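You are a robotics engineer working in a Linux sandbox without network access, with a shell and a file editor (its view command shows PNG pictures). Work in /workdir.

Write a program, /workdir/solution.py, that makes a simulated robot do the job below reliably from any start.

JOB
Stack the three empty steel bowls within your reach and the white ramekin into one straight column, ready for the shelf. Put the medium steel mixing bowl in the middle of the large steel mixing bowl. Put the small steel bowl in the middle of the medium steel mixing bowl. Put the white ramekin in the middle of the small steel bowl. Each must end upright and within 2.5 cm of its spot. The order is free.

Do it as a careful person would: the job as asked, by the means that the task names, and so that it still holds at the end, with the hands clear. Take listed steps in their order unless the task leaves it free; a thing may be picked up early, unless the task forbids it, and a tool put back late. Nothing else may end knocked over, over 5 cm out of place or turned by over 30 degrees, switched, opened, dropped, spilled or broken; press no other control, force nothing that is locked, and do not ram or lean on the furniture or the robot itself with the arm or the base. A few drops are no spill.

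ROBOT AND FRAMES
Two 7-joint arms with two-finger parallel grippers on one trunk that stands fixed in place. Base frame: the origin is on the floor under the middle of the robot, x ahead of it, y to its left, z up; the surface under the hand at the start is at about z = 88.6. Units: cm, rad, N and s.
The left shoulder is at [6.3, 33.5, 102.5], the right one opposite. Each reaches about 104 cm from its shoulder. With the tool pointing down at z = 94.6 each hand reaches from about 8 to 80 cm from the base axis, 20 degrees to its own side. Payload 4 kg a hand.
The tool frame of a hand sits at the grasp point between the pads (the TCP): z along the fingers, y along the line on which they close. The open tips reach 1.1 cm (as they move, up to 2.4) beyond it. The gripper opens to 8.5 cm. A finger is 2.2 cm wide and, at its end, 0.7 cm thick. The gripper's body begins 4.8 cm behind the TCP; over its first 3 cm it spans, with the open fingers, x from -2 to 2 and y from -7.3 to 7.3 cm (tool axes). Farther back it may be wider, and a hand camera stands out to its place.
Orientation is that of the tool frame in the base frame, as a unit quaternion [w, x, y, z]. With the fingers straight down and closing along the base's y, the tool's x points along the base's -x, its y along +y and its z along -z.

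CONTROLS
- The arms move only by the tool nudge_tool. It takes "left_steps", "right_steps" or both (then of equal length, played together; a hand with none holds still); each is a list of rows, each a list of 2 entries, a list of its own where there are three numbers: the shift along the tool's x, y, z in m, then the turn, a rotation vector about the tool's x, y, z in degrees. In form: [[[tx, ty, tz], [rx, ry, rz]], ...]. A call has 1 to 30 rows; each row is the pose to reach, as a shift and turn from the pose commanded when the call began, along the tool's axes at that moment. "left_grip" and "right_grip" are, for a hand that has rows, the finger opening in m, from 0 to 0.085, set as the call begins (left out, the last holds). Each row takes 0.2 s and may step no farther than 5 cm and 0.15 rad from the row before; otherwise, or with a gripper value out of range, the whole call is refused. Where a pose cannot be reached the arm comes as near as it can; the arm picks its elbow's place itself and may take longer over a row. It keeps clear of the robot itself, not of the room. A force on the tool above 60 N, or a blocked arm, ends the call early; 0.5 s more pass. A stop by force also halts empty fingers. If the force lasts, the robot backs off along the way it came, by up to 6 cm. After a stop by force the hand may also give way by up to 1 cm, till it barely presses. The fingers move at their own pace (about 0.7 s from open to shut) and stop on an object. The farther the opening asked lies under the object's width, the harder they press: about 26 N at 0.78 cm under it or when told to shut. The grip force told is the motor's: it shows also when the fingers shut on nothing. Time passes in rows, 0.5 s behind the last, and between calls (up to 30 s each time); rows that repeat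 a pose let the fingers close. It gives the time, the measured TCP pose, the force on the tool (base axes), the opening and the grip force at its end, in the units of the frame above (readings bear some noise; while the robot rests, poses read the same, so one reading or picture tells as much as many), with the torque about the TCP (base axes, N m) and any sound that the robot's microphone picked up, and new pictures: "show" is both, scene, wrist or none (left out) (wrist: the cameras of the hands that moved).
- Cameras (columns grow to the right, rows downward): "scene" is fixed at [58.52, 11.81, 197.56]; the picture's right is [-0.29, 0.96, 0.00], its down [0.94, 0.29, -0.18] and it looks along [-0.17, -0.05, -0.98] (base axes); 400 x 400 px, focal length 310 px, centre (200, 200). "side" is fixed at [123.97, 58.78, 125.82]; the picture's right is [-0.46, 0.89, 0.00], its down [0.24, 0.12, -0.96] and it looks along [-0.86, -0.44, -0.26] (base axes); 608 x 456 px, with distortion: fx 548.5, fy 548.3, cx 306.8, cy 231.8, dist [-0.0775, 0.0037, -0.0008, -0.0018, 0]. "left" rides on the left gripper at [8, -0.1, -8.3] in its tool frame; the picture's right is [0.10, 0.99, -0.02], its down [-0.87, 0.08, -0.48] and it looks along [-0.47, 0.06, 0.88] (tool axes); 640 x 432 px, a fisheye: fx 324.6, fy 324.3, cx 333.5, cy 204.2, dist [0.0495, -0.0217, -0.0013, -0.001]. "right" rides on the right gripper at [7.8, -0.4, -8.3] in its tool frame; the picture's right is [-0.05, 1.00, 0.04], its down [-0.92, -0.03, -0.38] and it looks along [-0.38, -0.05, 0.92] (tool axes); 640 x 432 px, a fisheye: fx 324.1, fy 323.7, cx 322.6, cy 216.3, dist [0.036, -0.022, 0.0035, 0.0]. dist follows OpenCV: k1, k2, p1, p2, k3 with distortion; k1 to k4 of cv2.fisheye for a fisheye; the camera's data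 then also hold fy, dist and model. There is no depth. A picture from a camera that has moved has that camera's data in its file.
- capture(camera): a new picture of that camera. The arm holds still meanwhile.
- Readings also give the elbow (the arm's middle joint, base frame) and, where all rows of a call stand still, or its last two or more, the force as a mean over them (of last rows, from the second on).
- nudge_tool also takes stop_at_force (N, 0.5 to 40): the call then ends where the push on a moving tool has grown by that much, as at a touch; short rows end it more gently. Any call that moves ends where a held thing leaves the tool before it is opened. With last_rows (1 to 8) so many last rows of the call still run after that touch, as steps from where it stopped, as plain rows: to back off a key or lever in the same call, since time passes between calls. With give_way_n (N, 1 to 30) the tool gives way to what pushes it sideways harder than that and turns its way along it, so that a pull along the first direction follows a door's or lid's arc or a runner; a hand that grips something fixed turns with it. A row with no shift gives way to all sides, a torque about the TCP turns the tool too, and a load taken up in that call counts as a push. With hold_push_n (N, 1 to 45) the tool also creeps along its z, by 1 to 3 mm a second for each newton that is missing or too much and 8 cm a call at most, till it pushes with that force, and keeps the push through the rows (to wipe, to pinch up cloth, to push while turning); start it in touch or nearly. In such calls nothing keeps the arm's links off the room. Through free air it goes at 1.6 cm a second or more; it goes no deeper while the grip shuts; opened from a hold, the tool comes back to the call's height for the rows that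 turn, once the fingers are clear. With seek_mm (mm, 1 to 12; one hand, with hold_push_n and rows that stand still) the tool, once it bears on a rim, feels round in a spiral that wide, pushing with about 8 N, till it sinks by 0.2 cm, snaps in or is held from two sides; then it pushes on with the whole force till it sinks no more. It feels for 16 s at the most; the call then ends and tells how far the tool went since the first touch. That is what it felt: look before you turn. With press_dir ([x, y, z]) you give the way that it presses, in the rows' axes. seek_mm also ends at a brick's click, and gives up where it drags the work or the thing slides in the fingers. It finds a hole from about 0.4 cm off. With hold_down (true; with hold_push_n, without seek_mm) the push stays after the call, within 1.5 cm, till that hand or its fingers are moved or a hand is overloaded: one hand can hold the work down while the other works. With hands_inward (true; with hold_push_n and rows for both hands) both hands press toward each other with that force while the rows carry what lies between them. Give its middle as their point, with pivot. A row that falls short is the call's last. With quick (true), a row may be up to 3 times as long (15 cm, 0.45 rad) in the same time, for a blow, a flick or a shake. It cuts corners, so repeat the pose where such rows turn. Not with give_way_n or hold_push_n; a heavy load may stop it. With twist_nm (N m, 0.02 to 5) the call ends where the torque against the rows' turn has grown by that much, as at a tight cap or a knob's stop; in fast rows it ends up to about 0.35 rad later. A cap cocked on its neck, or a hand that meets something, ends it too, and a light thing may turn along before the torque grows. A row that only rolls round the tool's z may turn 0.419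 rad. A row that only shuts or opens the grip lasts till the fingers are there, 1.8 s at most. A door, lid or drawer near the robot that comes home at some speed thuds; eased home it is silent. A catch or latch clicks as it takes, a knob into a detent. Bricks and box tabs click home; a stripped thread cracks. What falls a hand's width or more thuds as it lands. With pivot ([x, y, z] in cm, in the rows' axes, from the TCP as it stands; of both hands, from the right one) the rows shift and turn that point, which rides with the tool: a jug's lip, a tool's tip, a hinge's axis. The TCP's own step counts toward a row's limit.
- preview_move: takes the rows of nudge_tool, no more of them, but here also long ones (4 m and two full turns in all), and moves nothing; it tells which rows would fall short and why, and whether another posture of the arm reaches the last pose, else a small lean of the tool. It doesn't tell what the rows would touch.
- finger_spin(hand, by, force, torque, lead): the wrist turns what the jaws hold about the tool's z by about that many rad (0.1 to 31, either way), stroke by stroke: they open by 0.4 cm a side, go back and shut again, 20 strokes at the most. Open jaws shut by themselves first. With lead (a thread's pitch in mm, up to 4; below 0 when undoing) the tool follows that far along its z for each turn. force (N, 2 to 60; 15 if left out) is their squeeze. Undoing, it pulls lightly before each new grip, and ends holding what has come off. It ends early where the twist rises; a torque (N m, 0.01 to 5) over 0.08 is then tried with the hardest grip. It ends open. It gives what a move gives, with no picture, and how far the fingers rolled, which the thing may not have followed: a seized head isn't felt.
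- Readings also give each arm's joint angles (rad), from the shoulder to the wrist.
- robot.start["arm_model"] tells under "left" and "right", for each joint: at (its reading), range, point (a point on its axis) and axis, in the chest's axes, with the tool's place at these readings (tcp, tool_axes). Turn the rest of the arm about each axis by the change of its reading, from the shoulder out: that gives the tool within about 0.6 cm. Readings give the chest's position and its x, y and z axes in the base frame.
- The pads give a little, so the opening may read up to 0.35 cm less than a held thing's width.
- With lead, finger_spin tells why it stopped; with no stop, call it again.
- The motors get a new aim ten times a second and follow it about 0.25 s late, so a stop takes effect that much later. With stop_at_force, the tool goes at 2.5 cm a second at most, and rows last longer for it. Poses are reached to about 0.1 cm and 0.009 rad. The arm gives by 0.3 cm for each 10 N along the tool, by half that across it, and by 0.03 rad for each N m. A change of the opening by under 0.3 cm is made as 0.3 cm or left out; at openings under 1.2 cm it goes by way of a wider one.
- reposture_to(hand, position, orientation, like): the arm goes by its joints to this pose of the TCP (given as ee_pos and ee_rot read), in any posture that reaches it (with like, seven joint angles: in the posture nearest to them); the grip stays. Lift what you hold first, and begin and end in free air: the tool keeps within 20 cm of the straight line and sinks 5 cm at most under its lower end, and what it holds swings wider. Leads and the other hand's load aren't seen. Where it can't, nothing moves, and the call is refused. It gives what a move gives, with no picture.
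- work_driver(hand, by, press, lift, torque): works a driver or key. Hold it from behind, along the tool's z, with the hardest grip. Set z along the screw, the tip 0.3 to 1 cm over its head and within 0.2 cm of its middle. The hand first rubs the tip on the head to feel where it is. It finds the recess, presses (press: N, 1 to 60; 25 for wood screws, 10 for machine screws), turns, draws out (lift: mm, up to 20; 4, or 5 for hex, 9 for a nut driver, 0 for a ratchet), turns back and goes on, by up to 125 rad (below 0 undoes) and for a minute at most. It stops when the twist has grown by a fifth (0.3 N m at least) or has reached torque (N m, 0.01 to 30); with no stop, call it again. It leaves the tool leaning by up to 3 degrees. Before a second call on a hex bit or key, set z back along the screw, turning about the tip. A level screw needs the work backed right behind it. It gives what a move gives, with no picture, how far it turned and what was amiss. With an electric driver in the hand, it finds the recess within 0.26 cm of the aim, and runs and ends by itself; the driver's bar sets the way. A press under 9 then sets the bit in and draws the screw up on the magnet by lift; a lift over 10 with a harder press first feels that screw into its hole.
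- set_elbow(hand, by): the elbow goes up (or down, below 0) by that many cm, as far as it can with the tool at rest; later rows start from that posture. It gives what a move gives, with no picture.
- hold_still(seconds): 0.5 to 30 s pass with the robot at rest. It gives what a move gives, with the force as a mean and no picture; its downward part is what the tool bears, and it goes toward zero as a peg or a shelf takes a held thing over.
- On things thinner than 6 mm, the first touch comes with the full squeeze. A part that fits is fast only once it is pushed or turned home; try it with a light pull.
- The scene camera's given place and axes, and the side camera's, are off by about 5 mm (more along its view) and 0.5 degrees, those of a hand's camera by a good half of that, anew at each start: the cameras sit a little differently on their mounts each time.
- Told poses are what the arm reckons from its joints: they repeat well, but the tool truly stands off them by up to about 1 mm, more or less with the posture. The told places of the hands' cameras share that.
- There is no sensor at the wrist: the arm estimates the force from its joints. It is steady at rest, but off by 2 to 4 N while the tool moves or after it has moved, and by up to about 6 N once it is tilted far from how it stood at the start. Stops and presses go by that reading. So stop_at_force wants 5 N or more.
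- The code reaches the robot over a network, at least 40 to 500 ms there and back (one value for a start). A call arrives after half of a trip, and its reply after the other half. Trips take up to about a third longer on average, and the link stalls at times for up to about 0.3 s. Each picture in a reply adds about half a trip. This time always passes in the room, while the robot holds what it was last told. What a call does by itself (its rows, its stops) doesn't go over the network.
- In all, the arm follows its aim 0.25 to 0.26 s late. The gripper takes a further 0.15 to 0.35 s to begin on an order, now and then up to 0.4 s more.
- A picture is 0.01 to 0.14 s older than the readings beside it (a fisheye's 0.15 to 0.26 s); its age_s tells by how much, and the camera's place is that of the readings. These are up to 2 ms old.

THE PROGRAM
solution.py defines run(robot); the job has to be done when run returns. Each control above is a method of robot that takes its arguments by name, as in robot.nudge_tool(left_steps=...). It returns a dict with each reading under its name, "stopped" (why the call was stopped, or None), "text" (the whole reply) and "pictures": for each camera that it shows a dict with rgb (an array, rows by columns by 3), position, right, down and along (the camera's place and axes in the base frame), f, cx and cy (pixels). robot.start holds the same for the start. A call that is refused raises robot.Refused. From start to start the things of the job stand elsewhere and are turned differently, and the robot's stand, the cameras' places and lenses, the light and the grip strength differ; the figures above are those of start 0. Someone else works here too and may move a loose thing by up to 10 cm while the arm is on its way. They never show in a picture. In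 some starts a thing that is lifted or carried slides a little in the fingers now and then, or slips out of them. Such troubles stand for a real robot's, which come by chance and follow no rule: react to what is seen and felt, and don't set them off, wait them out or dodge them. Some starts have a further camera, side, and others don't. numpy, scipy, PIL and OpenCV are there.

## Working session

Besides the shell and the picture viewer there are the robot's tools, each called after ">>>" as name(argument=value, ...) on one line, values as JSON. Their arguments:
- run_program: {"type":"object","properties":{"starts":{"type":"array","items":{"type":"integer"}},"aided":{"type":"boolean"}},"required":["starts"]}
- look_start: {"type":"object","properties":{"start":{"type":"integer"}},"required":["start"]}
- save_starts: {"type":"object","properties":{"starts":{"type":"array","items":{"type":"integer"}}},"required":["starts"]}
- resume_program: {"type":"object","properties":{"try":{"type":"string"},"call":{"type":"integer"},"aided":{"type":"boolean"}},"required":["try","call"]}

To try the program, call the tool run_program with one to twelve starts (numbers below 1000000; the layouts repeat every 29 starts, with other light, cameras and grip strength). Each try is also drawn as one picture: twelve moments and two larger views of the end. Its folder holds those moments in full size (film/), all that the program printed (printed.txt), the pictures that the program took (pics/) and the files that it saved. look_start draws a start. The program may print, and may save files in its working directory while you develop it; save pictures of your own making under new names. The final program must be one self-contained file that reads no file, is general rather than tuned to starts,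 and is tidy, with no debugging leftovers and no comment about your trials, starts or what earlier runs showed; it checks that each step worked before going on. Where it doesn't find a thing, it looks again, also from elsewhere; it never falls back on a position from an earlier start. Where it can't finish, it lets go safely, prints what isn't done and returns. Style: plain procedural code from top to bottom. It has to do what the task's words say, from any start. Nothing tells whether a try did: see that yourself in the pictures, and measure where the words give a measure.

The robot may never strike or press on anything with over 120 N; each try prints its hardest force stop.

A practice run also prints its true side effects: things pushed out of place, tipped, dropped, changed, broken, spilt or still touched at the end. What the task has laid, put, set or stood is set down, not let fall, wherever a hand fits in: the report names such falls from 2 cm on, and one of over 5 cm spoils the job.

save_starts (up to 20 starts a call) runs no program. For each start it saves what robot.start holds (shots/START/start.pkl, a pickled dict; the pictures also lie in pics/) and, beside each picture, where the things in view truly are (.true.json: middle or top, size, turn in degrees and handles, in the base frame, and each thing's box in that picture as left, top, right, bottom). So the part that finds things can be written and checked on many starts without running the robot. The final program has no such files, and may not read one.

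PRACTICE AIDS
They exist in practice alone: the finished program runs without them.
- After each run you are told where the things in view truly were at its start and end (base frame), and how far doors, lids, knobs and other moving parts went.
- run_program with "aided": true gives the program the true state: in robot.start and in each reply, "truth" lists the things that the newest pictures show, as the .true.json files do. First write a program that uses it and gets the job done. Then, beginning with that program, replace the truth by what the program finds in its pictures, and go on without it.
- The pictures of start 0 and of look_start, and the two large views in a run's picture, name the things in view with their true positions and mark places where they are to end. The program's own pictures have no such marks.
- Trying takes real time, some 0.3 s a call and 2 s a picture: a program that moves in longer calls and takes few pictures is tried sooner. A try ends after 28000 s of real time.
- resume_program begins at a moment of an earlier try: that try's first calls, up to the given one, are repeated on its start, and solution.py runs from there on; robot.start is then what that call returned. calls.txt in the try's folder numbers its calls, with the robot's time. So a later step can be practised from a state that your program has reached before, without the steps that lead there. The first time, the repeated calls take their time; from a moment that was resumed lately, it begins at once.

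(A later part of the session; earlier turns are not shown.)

View /workdir/pics/a.png

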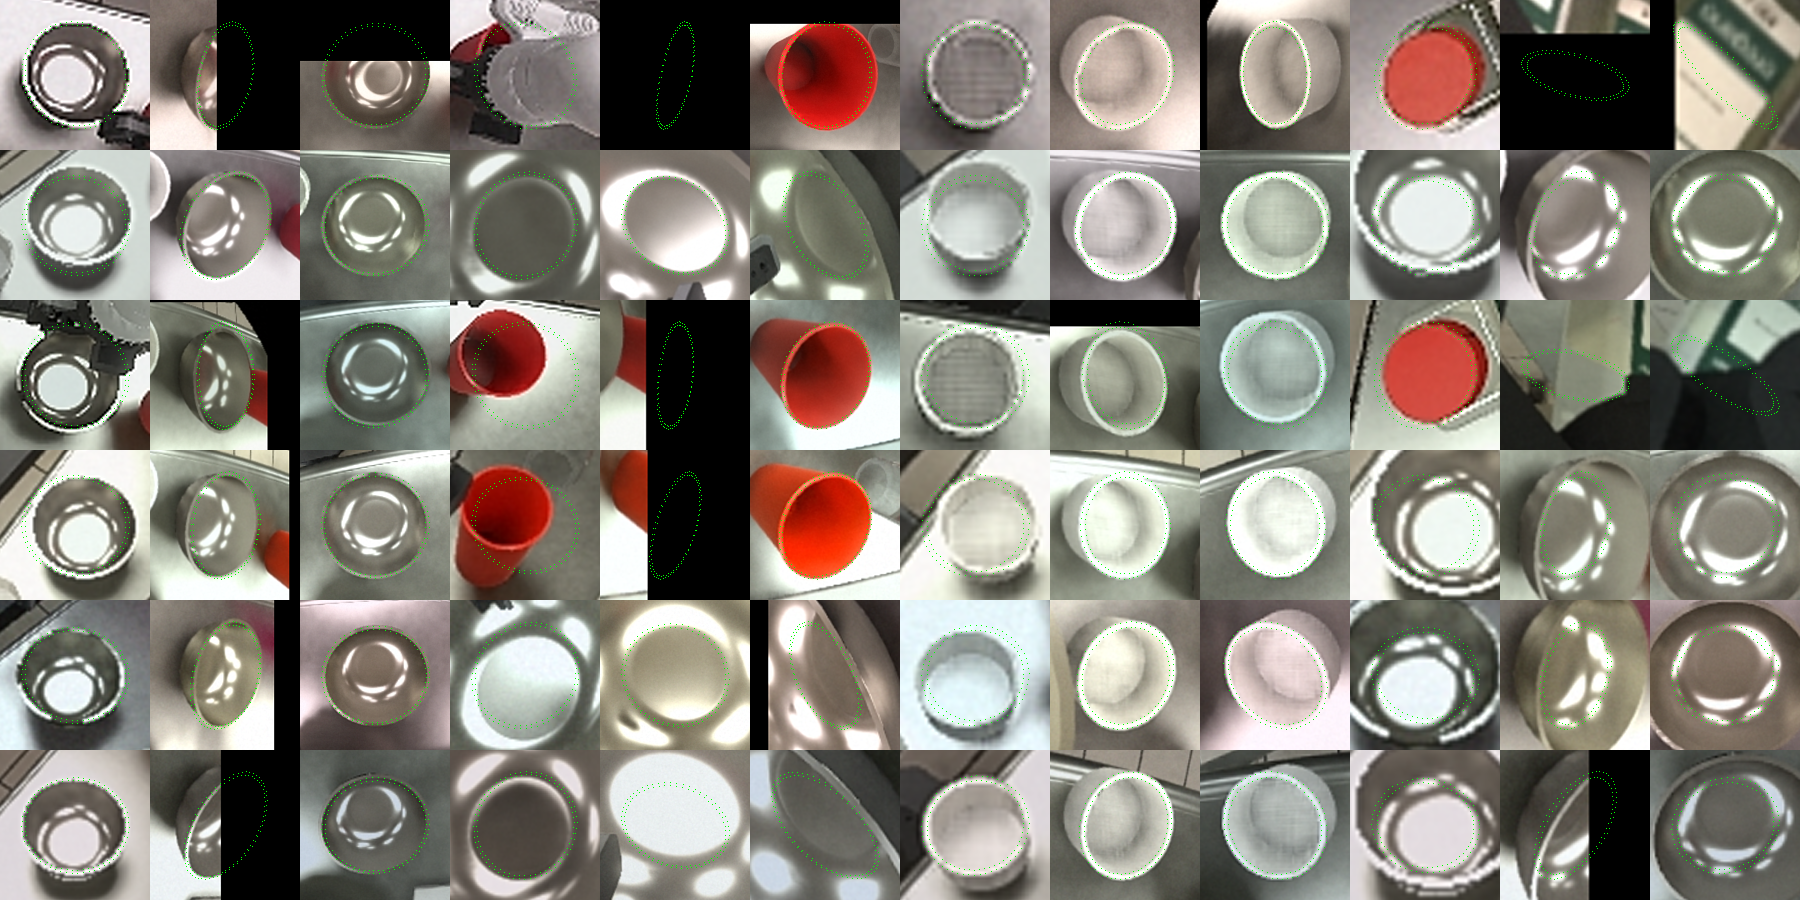

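```bash
cd /workdir && ls -la . src runs && cat src/a_head.py src/b_see.py
```

```text
.:
total 156
drwxr-xr-x  7 agent agent  4096 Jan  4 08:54 .
drwxr-xr-x 22 root  root   4096 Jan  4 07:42 ..
-rw-r--r--  1 agent agent   193 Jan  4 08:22 build.sh
-rw-r--r--  1 agent agent 32248 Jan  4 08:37 core.py
-rw-r--r--  1 agent agent  1987 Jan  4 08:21 dev.py
-rw-r--r--  1 agent agent  1510 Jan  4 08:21 o1
-rw-r--r--  1 agent agent  1510 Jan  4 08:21 o2
drwxr-xr-x  2 agent agent  4096 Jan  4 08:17 pics
-rw-r--r--  1 agent agent   705 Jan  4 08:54 rep.py
drwxr-xr-x 16 agent agent  4096 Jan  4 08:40 runs
-rw-r--r--  1 agent agent 11748 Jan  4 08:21 see.py
-rw-r--r--  1 agent agent   721 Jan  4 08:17 sheet.py
drwxr-xr-x 22 agent agent  4096 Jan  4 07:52 shots
-rw-r--r--  1 agent agent 35228 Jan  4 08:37 solution.py
drwxr-xr-x  2 agent agent  4096 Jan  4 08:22 src
drwxr-xr-x  3 agent agent  4096 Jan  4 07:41 start0
-rw-r--r--  1 agent agent   915 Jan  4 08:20 t1.py
-rw-r--r--  1 agent agent   594 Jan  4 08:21 t2.py
-rw-r--r--  1 agent agent   549 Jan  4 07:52 tab.py
-rw-r--r--  1 agent agent   848 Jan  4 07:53 v1.py
-rw-r--r--  1 agent agent   982 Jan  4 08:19 v2.py
-rw-r--r--  1 agent agent  1345 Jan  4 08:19 v3.py

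runs:
total 64
drwxr-xr-x 16 agent agent 4096 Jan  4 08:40 .
drwxr-xr-x  7 agent agent 4096 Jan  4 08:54 ..
drwxr-xr-x  4 agent agent 4096 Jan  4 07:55 002_start0
drwxr-xr-x  4 agent agent 4096 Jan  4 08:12 003_start0
drwxr-xr-x  4 agent agent 4096 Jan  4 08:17 004_start0
drwxr-xr-x  4 agent agent 4096 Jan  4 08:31 005_start1
drwxr-xr-x  4 agent agent 4096 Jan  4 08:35 005_start2
drwxr-xr-x  4 agent agent 4096 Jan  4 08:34 005_start3
drwxr-xr-x  4 agent agent 4096 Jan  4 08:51 006_start10
drwxr-xr-x  4 agent agent 4096 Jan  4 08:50 006_start11
drwxr-xr-x  4 agent agent 4096 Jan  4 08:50 006_start4
drwxr-xr-x  4 agent agent 4096 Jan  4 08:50 006_start5
drwxr-xr-x  4 agent agent 4096 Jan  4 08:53 006_start6
drwxr-xr-x  4 agent agent 4096 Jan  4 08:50 006_start7
drwxr-xr-x  4 agent agent 4096 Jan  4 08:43 006_start8
drwxr-xr-x  4 agent agent 4096 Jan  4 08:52 006_start9

src:
total 48
drwxr-xr-x 2 agent agent  4096 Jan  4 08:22 .
drwxr-xr-x 7 agent agent  4096 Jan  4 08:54 ..
-rw-r--r-- 1 agent agent  2745 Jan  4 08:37 a_head.py
-rw-r--r-- 1 agent agent 15720 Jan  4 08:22 b_see.py
-rw-r--r-- 1 agent agent  5840 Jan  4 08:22 c_move.py
-rw-r--r-- 1 agent agent  7943 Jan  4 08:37 d_job.py
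-rw-r--r-- 1 agent agent  2980 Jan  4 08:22 hook.py
"""Nest the medium bowl, the small bowl and the ramekin in the large bowl.

Each thing is found by fitting the circular band of its rim to the edges in all cameras. It is
pinched by its wall, measured again in the hand, levelled, centred and set down by touch.
Lengths are in cm and angles in rad, in the base frame.
"""
from collections import namedtuple
from types import SimpleNamespace

import cv2
import numpy as np
from scipy.linalg import block_diag
from scipy.spatial import cKDTree
from scipy.spatial.transform import Rotation

# Nominal radii of the rim band and of the foot, and the height; the true scale is measured.
Shape = namedtuple("Shape", "outer inner foot height")
SHAPES = {
    "large bowl": Shape(16.97, 16.13, 6.5, 11.6),
    "medium bowl": Shape(13.47, 12.78, 5.2, 8.9),
    "small bowl": Shape(6.92, 6.52, 2.7, 5.5),
    "ramekin": Shape(4.28, 3.86, 4.2, 4.2),
}
NAMES = list(SHAPES)                   # from the bottom of the column to its top

# How a thing is pinched: the wall's radius and slope at the rim, the TCP's depth under the rim,
# the openings to come with and to add on letting go, and its foot's height over that of its base.
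Pinch = namedtuple("Pinch", "radius lean depth opening release seat")
PINCHES = {
    "medium bowl": Pinch(12.4, np.radians(20), 0.6, 5.0, 0.8, 0.4),
    "small bowl": Pinch(6.5, np.radians(12), -0.1, 4.0, 1.2, 0.4),
    "ramekin": Pinch(3.9, np.radians(3), -0.3, 3.6, 0.8, 1.3),
}

Rim = namedtuple("Rim", "centre axis scale")
Fit = namedtuple("Fit", "support rim errors covariance")
Pose = namedtuple("Pose", "position axes")
Grip = namedtuple("Grip", "cost hand bearing side")

HANDS = {"left": 1, "right": -1}       # sign of y on that hand's side
CAMERAS = {"scene": 1.0, "side": 1.0, "left": 0.6, "right": 0.6}   # relative mounting error
UP = np.array([0.0, 0.0, 1.0])
ROUGH_COUNTER_Z = 89.0                 # only seeds the first search
WORK_AREA = ((20.0, -55.0), (100.0, 58.0))
EDGE_BINS = 12
MIN_SUPPORT = 0.4                      # share of a rim's outline that two cameras must confirm
MAX_OFFSET = 1.5                       # from the middle of the base, for a thing to count as placed
MAX_TILT = np.radians(8)
MAX_STRETCH = 71.5                     # from shoulder to wrist
HOVER_HEIGHT = 24.0                    # of an empty hand over the counter
WATCH_HEIGHT = 35.0
MAX_TRANSFERS = 14

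# The half-open gripper and its camera as spheres in tool axes: x, y, z, radius.
HAND_SPHERES = np.array([[0, y * side, z, radius] for side in (1, -1) for y, z, radius in
                         ((2.3, 1.2, 1.1), (3.3, -2.5, 1.4), (5.0, -5.0, 1.8), (5.2, -8.0, 2.0))]
                        + [[8.5, 0, -9.5, 3.0], [-4.5, 0, -11, 2.5], [0, 0, -11, 4.5], [0, 0, -19, 5]])


# ---------------------------------------------------------------- geometry

def unit(bearing):
    return np.array([np.cos(bearing), np.sin(bearing), 0.0])


def bearing_of(vector):
    return np.arctan2(vector[1], vector[0])


def wrap(angle):
    return (angle + np.pi) % (2 * np.pi) - np.pi


def gap(a, b):
    """Horizontal distance between two points."""
    return np.hypot(a[0] - b[0], a[1] - b[1])


def tilt_of(axis):
    return np.arccos(np.clip(axis[2], -1, 1))


def turn(rotvec):
    return Rotation.from_rotvec(rotvec).as_matrix()


def swing(axis):
    """Rotation vector of the shortest turn from straight up to the axis."""
    return tilt_of(axis) * unit(bearing_of(axis) + np.pi / 2)


def circle(centre, axis, radius, count):
    """Points round one circle, or round many if centre and axis are arrays of rows."""
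    first = np.cross(axis, np.where(np.abs(axis[..., :1]) < 0.8, [1.0, 0, 0], [0, 1.0, 0]))
    first /= np.linalg.norm(first, axis=-1, keepdims=True)
    second = np.cross(axis, first)
    angles = np.linspace(0, 2 * np.pi, count, endpoint=False)[:, None]
    return centre[..., None, :] + radius * (np.cos(angles) * first[..., None, :]
                                            + np.sin(angles) * second[..., None, :])


def band(name, rim):
    """Points on the outer and on the inner edge of a rim."""
    shape = SHAPES[name]
    return np.array([circle(rim.centre, rim.axis, radius * rim.scale, 60)
                     for radius in (shape.outer, shape.inner)])


def shell(name, rim):
    """Points all over a thing's wall, from the rim down to the foot."""
    shape = SHAPES[name]
    return np.vstack([circle(rim.centre - rim.axis * rim.scale * shape.height * np.sin(t), rim.axis,
                             rim.scale * (shape.foot + (shape.outer - shape.foot) * np.cos(t)), 72)
                      for t in np.linspace(0, np.pi / 2, 10)])


def foot_of(name, rim):
    return rim.centre - rim.axis * rim.scale * SHAPES[name].height


def rim_in_base(rim, pose):
    return Rim(pose.position + pose.axes @ rim.centre, pose.axes @ rim.axis, rim.scale)


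def rim_in_tool(rim, pose):
    return Rim((rim.centre - pose.position) @ pose.axes, rim.axis @ pose.axes, rim.scale)


def shifted(pose, shift):
    return Pose(pose.position + shift, pose.axes)


def at_height(pose, z):
    return shifted(pose, (z - pose.position[2]) * UP)


def drawn_back(pose, distance):
    return shifted(pose, -distance * pose.axes[:, 2])


def tool_axes(heading, lean):
    """Axes of a tool that points down with its camera toward the heading, then turned by lean."""
    return turn(lean) @ np.column_stack([unit(heading), unit(heading - np.pi / 2), -UP])


# ---------------------------------------------------------------- finding rims in pictures

def project(view, points):
    """Pixel places of points, for pinhole, distorted and fisheye cameras."""
    rays = points - view["position"]
    x, y, z = rays @ view["right"], rays @ view["down"], rays @ view["along"]
    z = np.maximum(z, 0.5 * np.hypot(x, y) + 1e-6)
    k = view.get("dist")
    if view.get("model") == "fisheye":
        r = np.hypot(x, y) + 1e-9
        t = np.arctan2(r, z)
        stretch = t * np.polyval([k[3], k[2], k[1], k[0], 1], t * t) / r
        u, v = x * stretch, y * stretch
    else:
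        u, v = x / z, y / z
        if k is not None:
            r2 = np.minimum(u * u + v * v, 1.5)
            stretch = np.polyval([k[4], k[1], k[0], 1], r2)
            u, v = (u * stretch + 2 * k[2] * u * v + k[3] * (r2 + 2 * u * u),
                    v * stretch + 2 * k[3] * u * v + k[2] * (r2 + 2 * v * v))
    return np.stack([view["cx"] + view["f"] * u, view["cy"] + view.get("fy", view["f"]) * v], -1)


def pixel_index(view, pixels):
    """Rows and columns of pixel places, and whether they lie in the picture."""
    last = np.array(view["rgb"].shape[1::-1]) - 1
    whole = np.rint(pixels).astype(int)
    kept = np.clip(whole, 0, last)
    return kept[..., 1], kept[..., 0], (whole == kept).all(-1)


def make_view(camera, picture):
    """Add to a picture, for each edge direction, the distance to the nearest such edge."""
    rgb = picture["rgb"]
    image = cv2.GaussianBlur(np.sqrt(rgb.astype(np.float32) + 30), (0, 0), 1.0)
    image = image @ np.float32([[1 / 3, 0.5, 0.25], [1 / 3, -0.5, 0.25], [1 / 3, 0, -0.5]])
    gx, gy = cv2.Scharr(image, -1, 1, 0), cv2.Scharr(image, -1, 0, 1)
    straight, slanted = (gx * gx - gy * gy).sum(2), 2 * (gx * gy).sum(2)
    direction = 0.5 * np.arctan2(slanted, straight)
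    strength = np.sqrt(np.hypot(straight, slanted))
    grain = np.percentile(strength[(rgb.max(2) > 25) & (rgb.min(2) < 235)], 30)
    strength = np.minimum(100 * strength / max(grain, 1e-3), 20000)
    edges = cv2.Canny((strength * np.cos(direction)).astype(np.int16),
                      (strength * np.sin(direction)).astype(np.int16), 180, 380, L2gradient=True) > 0
    step = np.pi / EDGE_BINS
    distances = [cv2.distanceTransform(
        np.uint8(~(edges & (np.cos(2 * (direction - i * step)) > np.cos(2 * step)))), cv2.DIST_L2, 3)
        for i in range(EDGE_BINS)]
    first = 6 * list(CAMERAS).index(camera)
    return dict(picture, distances=np.array(distances), mount=slice(first, first + 6))


def zoom(view, points):
    """Pixels per cm at the points."""
    return view["f"] / np.linalg.norm(points - view["position"], axis=-1)


def camera_axes(view):
    return np.column_stack([view["right"], view["down"], view["along"]])


def corrected(view, errors):
    """The view with its estimated mounting error, a shift and a turn in its own axes, taken out."""
    axes, error = camera_axes(view), errors[view["mount"]]
    right, down, along = (axes @ turn(-error[3:])).T
    return dict(view, position=view["position"] - axes @ error[:3], right=right, down=down, along=along)


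def mount_jacobian(view, points, gradient):
    """Turn a gradient by the points' places into one by the camera's mounting error."""
    axes = camera_axes(view)
    return np.concatenate([gradient @ axes, np.cross(points - view["position"], gradient) @ axes], -1)


def across_sight(view, point):
    ray = point - view["position"]
    return circle(np.zeros(3), ray / np.linalg.norm(ray), 1, 4)[:2]


def slop(world, view, point):
    """How far the still unknown part of a camera's mounting error may displace the point."""
    jacobian = mount_jacobian(view, point, across_sight(view, point))
    return np.sqrt(np.trace(jacobian @ world.covariance[view["mount"], view["mount"]] @ jacobian.T) / 2)


def outline(view, rings):
    """Pixel places of rings of points, with the outline's normals and their direction bins."""
    pixels = project(view, rings)
    tangent = np.roll(pixels, -1, -2) - np.roll(pixels, 1, -2)
    angle = np.arctan2(tangent[..., 0], -tangent[..., 1])
    bins = np.rint(angle * EDGE_BINS / np.pi).astype(int) % EDGE_BINS
    return pixels, angle, bins


def edge_distance(view, pixels, bins):
    rows, columns, inside = pixel_index(view, pixels)
    return np.where(inside, view["distances"][bins, rows, columns], 1e3)


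def rough_scores(world, radius, centres, axes):
    """Score many circles at once: edges along a circle count for it, edges across it against."""
    total = np.zeros(len(centres))
    for part in np.array_split(np.arange(len(centres)), len(centres) // 2000 + 1):
        rings = circle(centres[part], axes[part], radius, 32)
        for view in world.views:
            pixels, _, bins = outline(corrected(view, world.errors), rings)
            reach = (1.0 + slop(world, view, centres[0])) * zoom(view, rings)
            along, across = (np.maximum(1 - edge_distance(view, pixels, b) / reach, 0).mean(-1)
                             for b in (bins, (bins + EDGE_BINS // 2) % EDGE_BINS))
            total[part] += np.maximum(along - 0.6 * across, 0) ** 1.5
    return total


def best_shift(view, rings, extent):
    """The shift across the line of sight that lays the rings best on one picture's edges."""
    grid = np.mgrid[-1:1:15j, -1:1:15j].reshape(2, -1).T
    shifts = extent * grid @ across_sight(view, rings.mean((0, 1)))
    pixels, _, bins = outline(view, rings + shifts[:, None, None])
    near = np.maximum(1 - edge_distance(view, pixels, bins) / (1.5 + 0.2 * zoom(view, rings)), 0)
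    return shifts[np.argmax(near.mean((1, 2)) - 0.04 * (grid ** 2).sum(1))]


def match_edges(view, rings, reach):
    """Match ring points to edges within reach (cm) along the outline's normals.

    Gives each point's miss (px), its gradient by the point's place, and whether it has an edge.
    """
    pixels, angle, bins = outline(view, rings)
    normal = np.stack([np.cos(angle), np.sin(angle)], -1)
    steps = np.arange(-12, 12.1, 0.5)
    probes = np.rint(pixels[..., None, :] + steps[:, None] * normal[..., None, :])
    distance = edge_distance(view, probes, bins[..., None])
    choice = np.argmin(distance + 0.2 * np.abs(steps), -1)[..., None]
    misses = ((probes - pixels[..., None, :]) * normal[..., None, :]).sum(-1)
    miss = np.take_along_axis(misses, choice, -1)[..., 0]
    found = ((np.take_along_axis(distance, choice, -1)[..., 0] < 1)
             & (np.abs(miss) < 1.1 + reach * zoom(view, rings)))
    gradient = np.stack([((project(view, rings + 0.01 * e) - pixels) * normal).sum(-1) / 0.01
                         for e in np.eye(3)], -1)
    return miss, gradient, found


def fit_rim(world, name, guess):
    """Fit a rim's place and tilt together with the cameras' mounting errors and the things' scales.

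    The state holds those errors, then the rim's shift and turn, then a small free shift per view.
    The support is the confirmed share of the outline in the two best views.
    """
    count, size = len(world.errors), 6 * len(CAMERAS) + NAMES.index(name)
    place, tilt = slice(count, count + 3), slice(count + 3, count + 6)
    spread = np.repeat([2.0, 0.1] + [0.12] * len(world.views), 3)
    prior = np.concatenate([world.errors, 0 * spread])
    stiffness = block_diag(np.linalg.inv(world.covariance), np.diag(spread ** -2))
    state, rim = prior, guess._replace(scale=1 + prior[size])
    for step, reach in enumerate((0.5, 0.4, 0.3, 0.2, 0.2, 0.12, 0.12, 0.08)):
        rings = band(name, rim)
        spokes = rings - rim.centre
        information, pull, shares = stiffness.copy(), stiffness @ (prior - state), []
        for i, view in enumerate(corrected(view, state) for view in world.views):
            own = slice(tilt.stop + 3 * i, tilt.stop + 3 * i + 3)
            lead = best_shift(view, rings, 0.5 + 2 * slop(world, view, rim.centre)) if step == 0 else 0 * UP
            miss, gradient, found = match_edges(view, rings + state[own] + lead, reach)
            found &= np.roll(found, 1, -1) & np.roll(found, -1, -1)
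            shares.append(found.mean())
            jacobian = np.zeros(miss.shape + state.shape)
            jacobian[..., view["mount"]] = mount_jacobian(view, rings, gradient)
            jacobian[..., size] = (spokes * gradient).sum(-1)
            jacobian[..., place] = jacobian[..., own] = gradient
            jacobian[..., tilt] = np.cross(spokes, gradient)
            noise = 1.2 + 0.1 * zoom(view, rings)
            weight = np.clip(shares[-1] / 0.2 - 0.75, 0, 1) / (noise ** 2 + miss ** 2)
            weighted = jacobian[found].T * weight[found]
            information += weighted @ jacobian[found]
            pull += weighted @ (miss + gradient @ lead)[found]
        state = state + np.linalg.solve(information, pull)
        rim = Rim(guess.centre + state[place], turn(state[tilt]) @ guess.axis, 1 + state[size])
    surprise = np.sqrt((state - prior) @ stiffness @ (state - prior))
    sunk = world.counter_z - shell(name, rim)[:, 2].min() if world.rims else 0
    support = np.mean(sorted(shares)[-2:]) - 0.05 * max(surprise - 4, 0) - 0.3 * max(sunk - 0.7, 0)
    return Fit(support, rim, state[:count], np.linalg.inv(information)[:count, :count])


def search_rim(world, name, centres, axes, tries):
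    """The best of the fits that start from the most promising of many candidate circles."""
    radius = (SHAPES[name].outer + SHAPES[name].inner) / 2
    scores = rough_scores(world, radius, centres, axes)
    fits = []
    for _ in range(tries):
        best = np.argmax(scores)
        fits.append(fit_rim(world, name, Rim(centres[best], axes[best], 1.0)))
        apart = (np.linalg.norm(centres - centres[best], axis=1)
                 + radius * np.linalg.norm(axes - axes[best], axis=1))
        scores[apart < 2] = -1
    return max(fits, key=lambda fit: fit.support)


def search_upright(world, name):
    """Search the whole work area for the thing standing on the counter or in a bowl."""
    (x0, y0), (x1, y1) = WORK_AREA
    heights = world.counter_z + SHAPES[name].height + np.array([0.0, 1.8])
    centres = np.stack(np.meshgrid(np.arange(x0, x1), np.arange(y0, y1), heights), -1).reshape(-1, 3)
    return search_rim(world, name, centres, np.tile(UP, (len(centres), 1)), 6)


def search_held(world, name, guess, pinch):
    """Search for a held thing that may have turned about the pinch point or slid a little."""
    random = np.random.default_rng(0)
    scatter = random.uniform(0.2, 1, (20000, 1))
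    turns = turn(0.25 * scatter * random.normal(size=(20000, 3)))
    centres = pinch + turns @ (guess.centre - pinch) + 0.6 * scatter * random.normal(size=(20000, 3))
    return search_rim(world, name, centres, turns @ guess.axis, 5)


def red_things(world):
    """Points of the space over the counter taken up by red things, such as tumblers and jar caps."""
    (x0, y0), (x1, y1) = WORK_AREA
    grid = np.stack(np.meshgrid(np.arange(x0, x1), np.arange(y0, y1 + 20),
                                world.counter_z + np.arange(4.0, 28.0, 1.5)), -1)
    seen, red = np.zeros((2,) + grid.shape[:-1], int)
    for view in world.views:
        rgb = view["rgb"].astype(int)
        mask = rgb[..., 0] > 1.7 * rgb[..., 1:].max(-1) + 10
        rows, columns, inside = pixel_index(view, project(corrected(view, world.errors), grid))
        seen += inside
        red += inside & mask[rows, columns]
    solid = (red >= 3) | ((red == 2) & (seen == 2))
    return grid[np.cumsum(solid[..., ::-1], -1)[..., ::-1] > 0]


def look(world):
    """Take pictures with all cameras and update the rims; world.seen names those confirmed."""
    world.views = [make_view(camera, world.robot.capture(camera=camera)["pictures"][camera])
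                   for camera in CAMERAS if camera in world.robot.start["pictures"]]
    world.seen = set()
    for name in NAMES:
        if world.held and world.held.name == name:
            pose = tool_pose(world, world.held.hand)
            world.rims[name] = rim_in_base(world.held.rim, pose)
            fits = [search_held(world, name, world.rims[name], pose.position)]
        else:
            fits = [search_upright(world, name)]
        if name in world.rims:
            fits.append(fit_rim(world, name, world.rims[name]))
        fit = max(fits, key=lambda fit: fit.support)
        if fit.support >= MIN_SUPPORT:
            world.rims[name] = fit.rim
            world.seen.add(name)
            world.errors, world.covariance = fit.errors, fit.covariance + 0.002 * first_covariance()
            if name == NAMES[0]:
                world.counter_z = foot_of(name, fit.rim)[2]
    if world.held:
        world.held.rim = rim_in_tool(world.rims[world.held.name], tool_pose(world, world.held.hand))


def first_covariance():
    """Uncertainty of the cameras' mounts and of the things' scales before anything is seen."""
    mounts = np.outer(list(CAMERAS.values()), np.repeat([0.5, 0.009], 3))
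    return np.diag(np.append(mounts, [0.03] * len(NAMES)) ** 2)
```

```bash
cd /workdir && cat src/c_move.py src/d_job.py
```

```text
# ---------------------------------------------------------------- moving the arms

def tool_pose(world, hand):
    axes = Rotation.from_quat(np.roll(world.readings[hand + "_ee_rot"], -1)).as_matrix()
    return Pose(np.array(world.readings[hand + "_ee_pos"], float), axes)


def measure_arm(start, hand):
    model = start["arm_model"][hand]
    points = np.array(model["point"] + [model["tcp"]])
    upper, fore, tool = np.linalg.norm(np.diff(points[1::2], axis=0), axis=1)
    shoulder = np.append(points[0, :2], points[1, 2]) + start["chest position"]
    return SimpleNamespace(shoulder=shoulder, upper=upper, fore=fore, tool=tool,
                           sense=np.sign(model["axis"][0][2]))


def wrist_offset(arm, pose):
    return drawn_back(pose, arm.tool).position - arm.shoulder


def posture(arm, pose):
    """Approximate joint angles for a pose, with the elbow straight above the line to the wrist."""
    wrist = wrist_offset(arm, pose)
    elbow = np.arccos(np.clip((wrist @ wrist - arm.upper ** 2 - arm.fore ** 2)
                              / (2 * arm.upper * arm.fore), -1, 1))
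    shoulder = (tilt_of(wrist / np.linalg.norm(wrist))
                - np.arctan2(arm.fore * np.sin(elbow), arm.upper + arm.fore * np.cos(elbow)))
    rest = (turn(bearing_of(wrist) * UP) @ turn([0, shoulder + elbow, 0])).T @ pose.axes
    return [arm.sense * bearing_of(wrist), shoulder, 0.0, elbow, -arm.sense * bearing_of(rest[:, 2]),
            tilt_of(rest[:, 2]), arm.sense * bearing_of(rest[2])]


def strain(arm, pose):
    """A cost that grows toward the arm's limits and is infinite beyond them."""
    stretch = np.linalg.norm(wrist_offset(arm, pose))
    bend, roll = np.abs(posture(arm, pose)[5:])
    used = np.array([(stretch - 62) / (MAX_STRETCH + 0.5 - 62), (36 - stretch) / 9,
                     (bend - 1.7) / 0.3, (roll - 1.7) / 0.8])
    return np.inf if used.max() > 1 else 4 * (np.maximum(used, 0) ** 2).sum()


def within_reach(arm, pose):
    """The pose, moved level toward the shoulder as far as is needed to reach it."""
    wrist = wrist_offset(arm, pose)
    excess = np.hypot(*wrist[:2]) - np.sqrt(max(MAX_STRETCH ** 2 - wrist[2] ** 2, 0))
    return shifted(pose, -max(excess, 0) * unit(bearing_of(wrist)))


def path_between(arm, start, goal, shares, pivot):
    """Poses that carry the pivot (tool axes) straight, without rolling the wrist past its stop."""
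    ends = []
    for pose in (start, goal):
        lean, plane = swing(-pose.axes[:, 2]), bearing_of(wrist_offset(arm, pose))
        heading = plane + wrap(bearing_of(turn(-lean) @ pose.axes[:, 0]) - plane)
        ends.append(np.concatenate([pose.position + pose.axes @ pivot, [heading], lean]))
    blends = ends[0] + np.outer(shares, ends[1] - ends[0])
    frames = [tool_axes(blend[3], blend[4:]) for blend in blends]
    return [Pose(blend[:3] - axes @ pivot, axes) for blend, axes in zip(blends, frames)]


def pose_error(a, b):
    return np.linalg.norm(a.position - b.position), Rotation.from_matrix(a.axes.T @ b.axes).magnitude()


def is_at(world, hand, pose):
    distance, angle = pose_error(tool_pose(world, hand), pose)
    return distance < 1.2 and angle < 0.08


def nudge(world, hand, poses, **options):
    """Play poses as the rows of one call; tells whether the hand came to the last."""
    here = tool_pose(world, hand)
    rows = [[((pose.position - here.position) @ here.axes / 100).tolist(),
             np.degrees(Rotation.from_matrix(here.axes.T @ pose.axes).as_rotvec()).tolist()]
            for pose in poses]
    world.readings.update(world.robot.nudge_tool(**{hand + "_steps": rows}, **options))
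    return not world.readings["stopped"] and is_at(world, hand, poses[-1])


def move(world, hand, goal, speed=20.0, pivot=0 * UP, **options):
    """Go to a pose with a soft start and stop (speed in cm/s); tells whether the hand arrived."""
    arm, start = world.arms[hand], tool_pose(world, hand)
    sketch = path_between(arm, start, goal, np.linspace(0, 1, 11), pivot)
    distance, angle = 10 * np.max([pose_error(a, b) for a, b in zip(sketch, sketch[1:])], 0)
    count = int(max(distance / (0.2 * speed), angle / (0.07 if world.held else 0.12))) + 1
    paces = np.convolve(np.ones(count), np.ones(3 if speed > 3 else 1))
    poses = path_between(arm, start, goal, np.cumsum(paces) / paces.sum(), pivot)
    return all(nudge(world, hand, poses[i:i + 30], **options) for i in range(0, len(poses), 30))


def set_opening(world, hand, opening):
    nudge(world, hand, [tool_pose(world, hand)], **{hand + "_grip": min(opening, 8.5) / 100})


def rise(world, hand, height):
    """Bring the hand up to at least this height over the counter."""
    here = tool_pose(world, hand)
    if here.position[2] < world.counter_z + height - 1:
        move(world, hand, within_reach(world.arms[hand], at_height(here, world.counter_z + height)))


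def watch(world, hand, x, y, aim):
    """Hold a hand high at x and at y to its own side, with its camera on the aim."""
    position = np.array([x, HANDS[hand] * y, world.counter_z + WATCH_HEIGHT])
    heading = np.clip(bearing_of(aim - position), -0.7, 0.7)
    pose = Pose(position, tool_axes(heading, 0.75 * unit(heading - np.pi / 2)))
    like = posture(world.arms[hand], pose)
    if is_at(world, hand, pose):
        return
    rise(world, hand, HOVER_HEIGHT)
    joints = world.readings[hand + "_joint angles"]
    regular = np.abs(np.subtract(joints, posture(world.arms[hand], tool_pose(world, hand)))).max() < 0.8
    if regular and abs(joints[6]) < 2.7 and move(world, hand, pose):
        return
    rise(world, hand, WATCH_HEIGHT)
    world.readings.update(world.robot.reposture_to(
        hand=hand, position=position.tolist(), like=[float(angle) for angle in like],
        orientation=np.roll(Rotation.from_matrix(pose.axes).as_quat(), 1).tolist()))


# ---------------------------------------------------------------- choosing grips

def base_of(name):
    return NAMES[NAMES.index(name) - 1]


def seat_of(world, name):
    """Where the thing's rim will be once it stands in the middle of its base."""
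    scale = world.rims[name].scale
    floor = foot_of(base_of(name), world.rims[base_of(name)])
    return Rim(floor + (PINCHES[name].seat + SHAPES[name].height) * scale * UP, UP, scale)


def pinch_pose(name, rim, bearing, side):
    """The tool astride the wall at a bearing from the middle; side is that of the camera."""
    pinch, tipped = PINCHES[name], turn(swing(rim.axis))
    axes = tipped @ tool_axes(bearing + side * np.pi / 2, pinch.lean * unit(bearing + np.pi / 2))
    edge = rim.centre + pinch.radius * rim.scale * tipped @ unit(bearing)
    return drawn_back(Pose(edge, axes), -pinch.depth)


def placing_pose(arm, name, seat, side):
    """The pinch at the seat's side that faces the shoulder."""
    return pinch_pose(name, seat, bearing_of(arm.shoulder - seat.centre), side)


def obstacles(world, name):
    """Points on everything but the named thing."""
    return np.vstack([world.clutter] + [shell(other, rim) for other, rim in world.rims.items()
                                        if other != name])


def clearance(tree, pose):
    """Least distance between the obstacles and the hand on its way in to the pose."""
    return min((tree.query(drawn_back(pose, back).position + HAND_SPHERES[:, :3] @ pose.axes.T)[0]
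                - HAND_SPHERES[:, 3]).min() for back in (0, 2, 4))


def plan_grip(world, name, seat):
    """The best hand and place on the rim to take the thing to the seat, or None."""
    rim, tree = world.rims[name], cKDTree(obstacles(world, name))
    grips = []
    for hand, arm in world.arms.items():
        for side in (1, -1):
            placed = placing_pose(arm, name, seat, side)
            placing = max(strain(arm, placed),
                          strain(arm, shifted(placed, (SHAPES[base_of(name)].height + 1) * UP)))
            for away in np.radians(np.arange(-180, 180, 15)):
                bearing = bearing_of(arm.shoulder - rim.centre) + away
                pose = pinch_pose(name, rim, bearing, side)
                cost = (placing + max(strain(arm, pose), strain(arm, drawn_back(pose, 5)),
                                      strain(arm, shifted(pose, 7 * UP)))
                        + 0.5 * away ** 2 + max(5 - clearance(tree, pose), 0) ** 2)
                grips.append(Grip(cost, hand, bearing, side))
    return min(grips) if np.isfinite(min(grips).cost) else None


# ---------------------------------------------------------------- the steps of the job

def survey(world):
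    """Look with both hands held high, from several places if need be; tells if all was found."""
    for x, y in ((36, 42), (42, 24), (52, 36)):
        for hand in HANDS:
            watch(world, hand, x, y, np.array([60.0, 0.0, world.counter_z]))
        look(world)
        if len(world.seen) == len(NAMES):
            world.clutter = red_things(world)
            return True
    return False


def is_placed(world, name):
    rim, seat = world.rims[name], seat_of(world, name)
    return (gap(foot_of(name, rim), seat.centre) < MAX_OFFSET and tilt_of(rim.axis) < MAX_TILT
            and abs(rim.centre[2] - seat.centre[2]) < MAX_OFFSET)


def is_holding(world, hand):
    return 0.1 < world.readings[hand + "_width"] < 3.0


def stays(world, name):
    """Look again; tells whether the thing is still about where it was."""
    before = world.rims[name].centre
    look(world)
    return name in world.seen and np.linalg.norm(world.rims[name].centre - before) < 2


def let_go(world, hand, name):
    """Open a little, draw the fingers off the wall and rise."""
    world.held = None
    set_opening(world, hand, world.readings[hand + "_width"] + PINCHES[name].release)
    move(world, hand, drawn_back(tool_pose(world, hand), 4.5), speed=4)
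    rise(world, hand, HOVER_HEIGHT)


def pick(world, name, grip):
    """Come down on the rim in stages, looking at each, and pinch it; tells whether it is held."""
    hand = grip.hand
    pose = drawn_back(pinch_pose(name, world.rims[name], grip.bearing, grip.side), 5)
    hover = within_reach(world.arms[hand], at_height(pose, world.counter_z + HOVER_HEIGHT))
    if not (move(world, hand, hover, **{hand + "_grip": PINCHES[name].opening / 100}) and stays(world, name)):
        return False
    pose = drawn_back(pinch_pose(name, world.rims[name], grip.bearing, grip.side), 5)
    if not (move(world, hand, pose, speed=10) and stays(world, name)):
        return False
    pose = pinch_pose(name, world.rims[name], grip.bearing, grip.side)
    if move(world, hand, drawn_back(pose, 4), speed=5) and move(world, hand, pose, speed=2.5, stop_at_force=8):
        set_opening(world, hand, 0)
        if is_holding(world, hand):
            world.held = SimpleNamespace(name=name, hand=hand, rim=rim_in_tool(world.rims[name], pose))
            return True
    let_go(world, hand, name)
    return False


def levelled(world, pose, centre):
    """The tool pose, near to the given one in its axes, that holds the rim level about a centre."""
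    held = world.held.rim
    axes = turn(-swing(pose.axes @ held.axis)) @ pose.axes
    return Pose(centre - axes @ held.centre, axes)


def carry_and_place(world, name, grip):
    hand, arm = grip.hand, world.arms[grip.hand]
    top = world.counter_z + SHAPES[NAMES[0]].height + 3 + SHAPES[name].height
    here = tool_pose(world, hand)
    if not move(world, hand, within_reach(arm, shifted(here, (top - world.rims[name].centre[2]) * UP)), speed=8):
        return False
    look(world)
    move(world, hand, within_reach(arm, levelled(world, tool_pose(world, hand), np.append(world.rims[name].centre[:2], top))), speed=8, pivot=world.held.rim.centre)
    for stage in range(3):
        seat = seat_of(world, name)
        pose = levelled(world, placing_pose(arm, name, seat, grip.side), seat.centre + (0.7 if name == NAMES[1] else 0) * unit(bearing_of(seat.centre - arm.shoulder)))
        if stage == 0:
            ok = move(world, hand, within_reach(arm, shifted(pose, (top - seat.centre[2]) * UP)), speed=14, pivot=world.held.rim.centre)
        elif stage == 1:
            ok = (move(world, hand, shifted(pose, (SHAPES[base_of(name)].height + 1) * UP), speed=8, pivot=world.held.rim.centre)
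                  and move(world, hand, shifted(pose, 2.5 * UP), speed=6))
        else:
            move(world, hand, shifted(pose, 1.2 * UP), speed=2.5)
            move(world, hand, shifted(pose, -1.2 * UP), speed=0.8, stop_at_force=5)
            return True
        if not ok:
            return False
        look(world)


def run(robot):
    world = SimpleNamespace(
        robot=robot, readings=dict(robot.start), arms={hand: measure_arm(robot.start, hand) for hand in HANDS},
        counter_z=ROUGH_COUNTER_Z, views=[], rims={}, seen=set(), clutter=np.empty((0, 3)), held=None,
        errors=np.zeros(len(first_covariance())), covariance=first_covariance())
    for _ in range(5):
        if len(world.seen) < len(NAMES) and not survey(world):
            break
        todo = [name for name in PINCHES if not is_placed(world, name)]
        if not todo:
            break
        name = todo[0]
        grip = plan_grip(world, name, seat_of(world, name))
        if not grip:
            break
        other = "left" if grip.hand == "right" else "right"
        reach = max(HANDS[other] * rim.centre[1] for rim in (world.rims[name], seat_of(world, name)))
        watch(world, other, 36, max(42, reach + 30), np.array([60.0, 0.0, world.counter_z]))
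        if pick(world, name, grip):
            if not carry_and_place(world, name, grip):
                look(world)
                return
            let_go(world, grip.hand, name)
        rise(world, grip.hand, HOVER_HEIGHT)
        look(world)
    survey(world)
```

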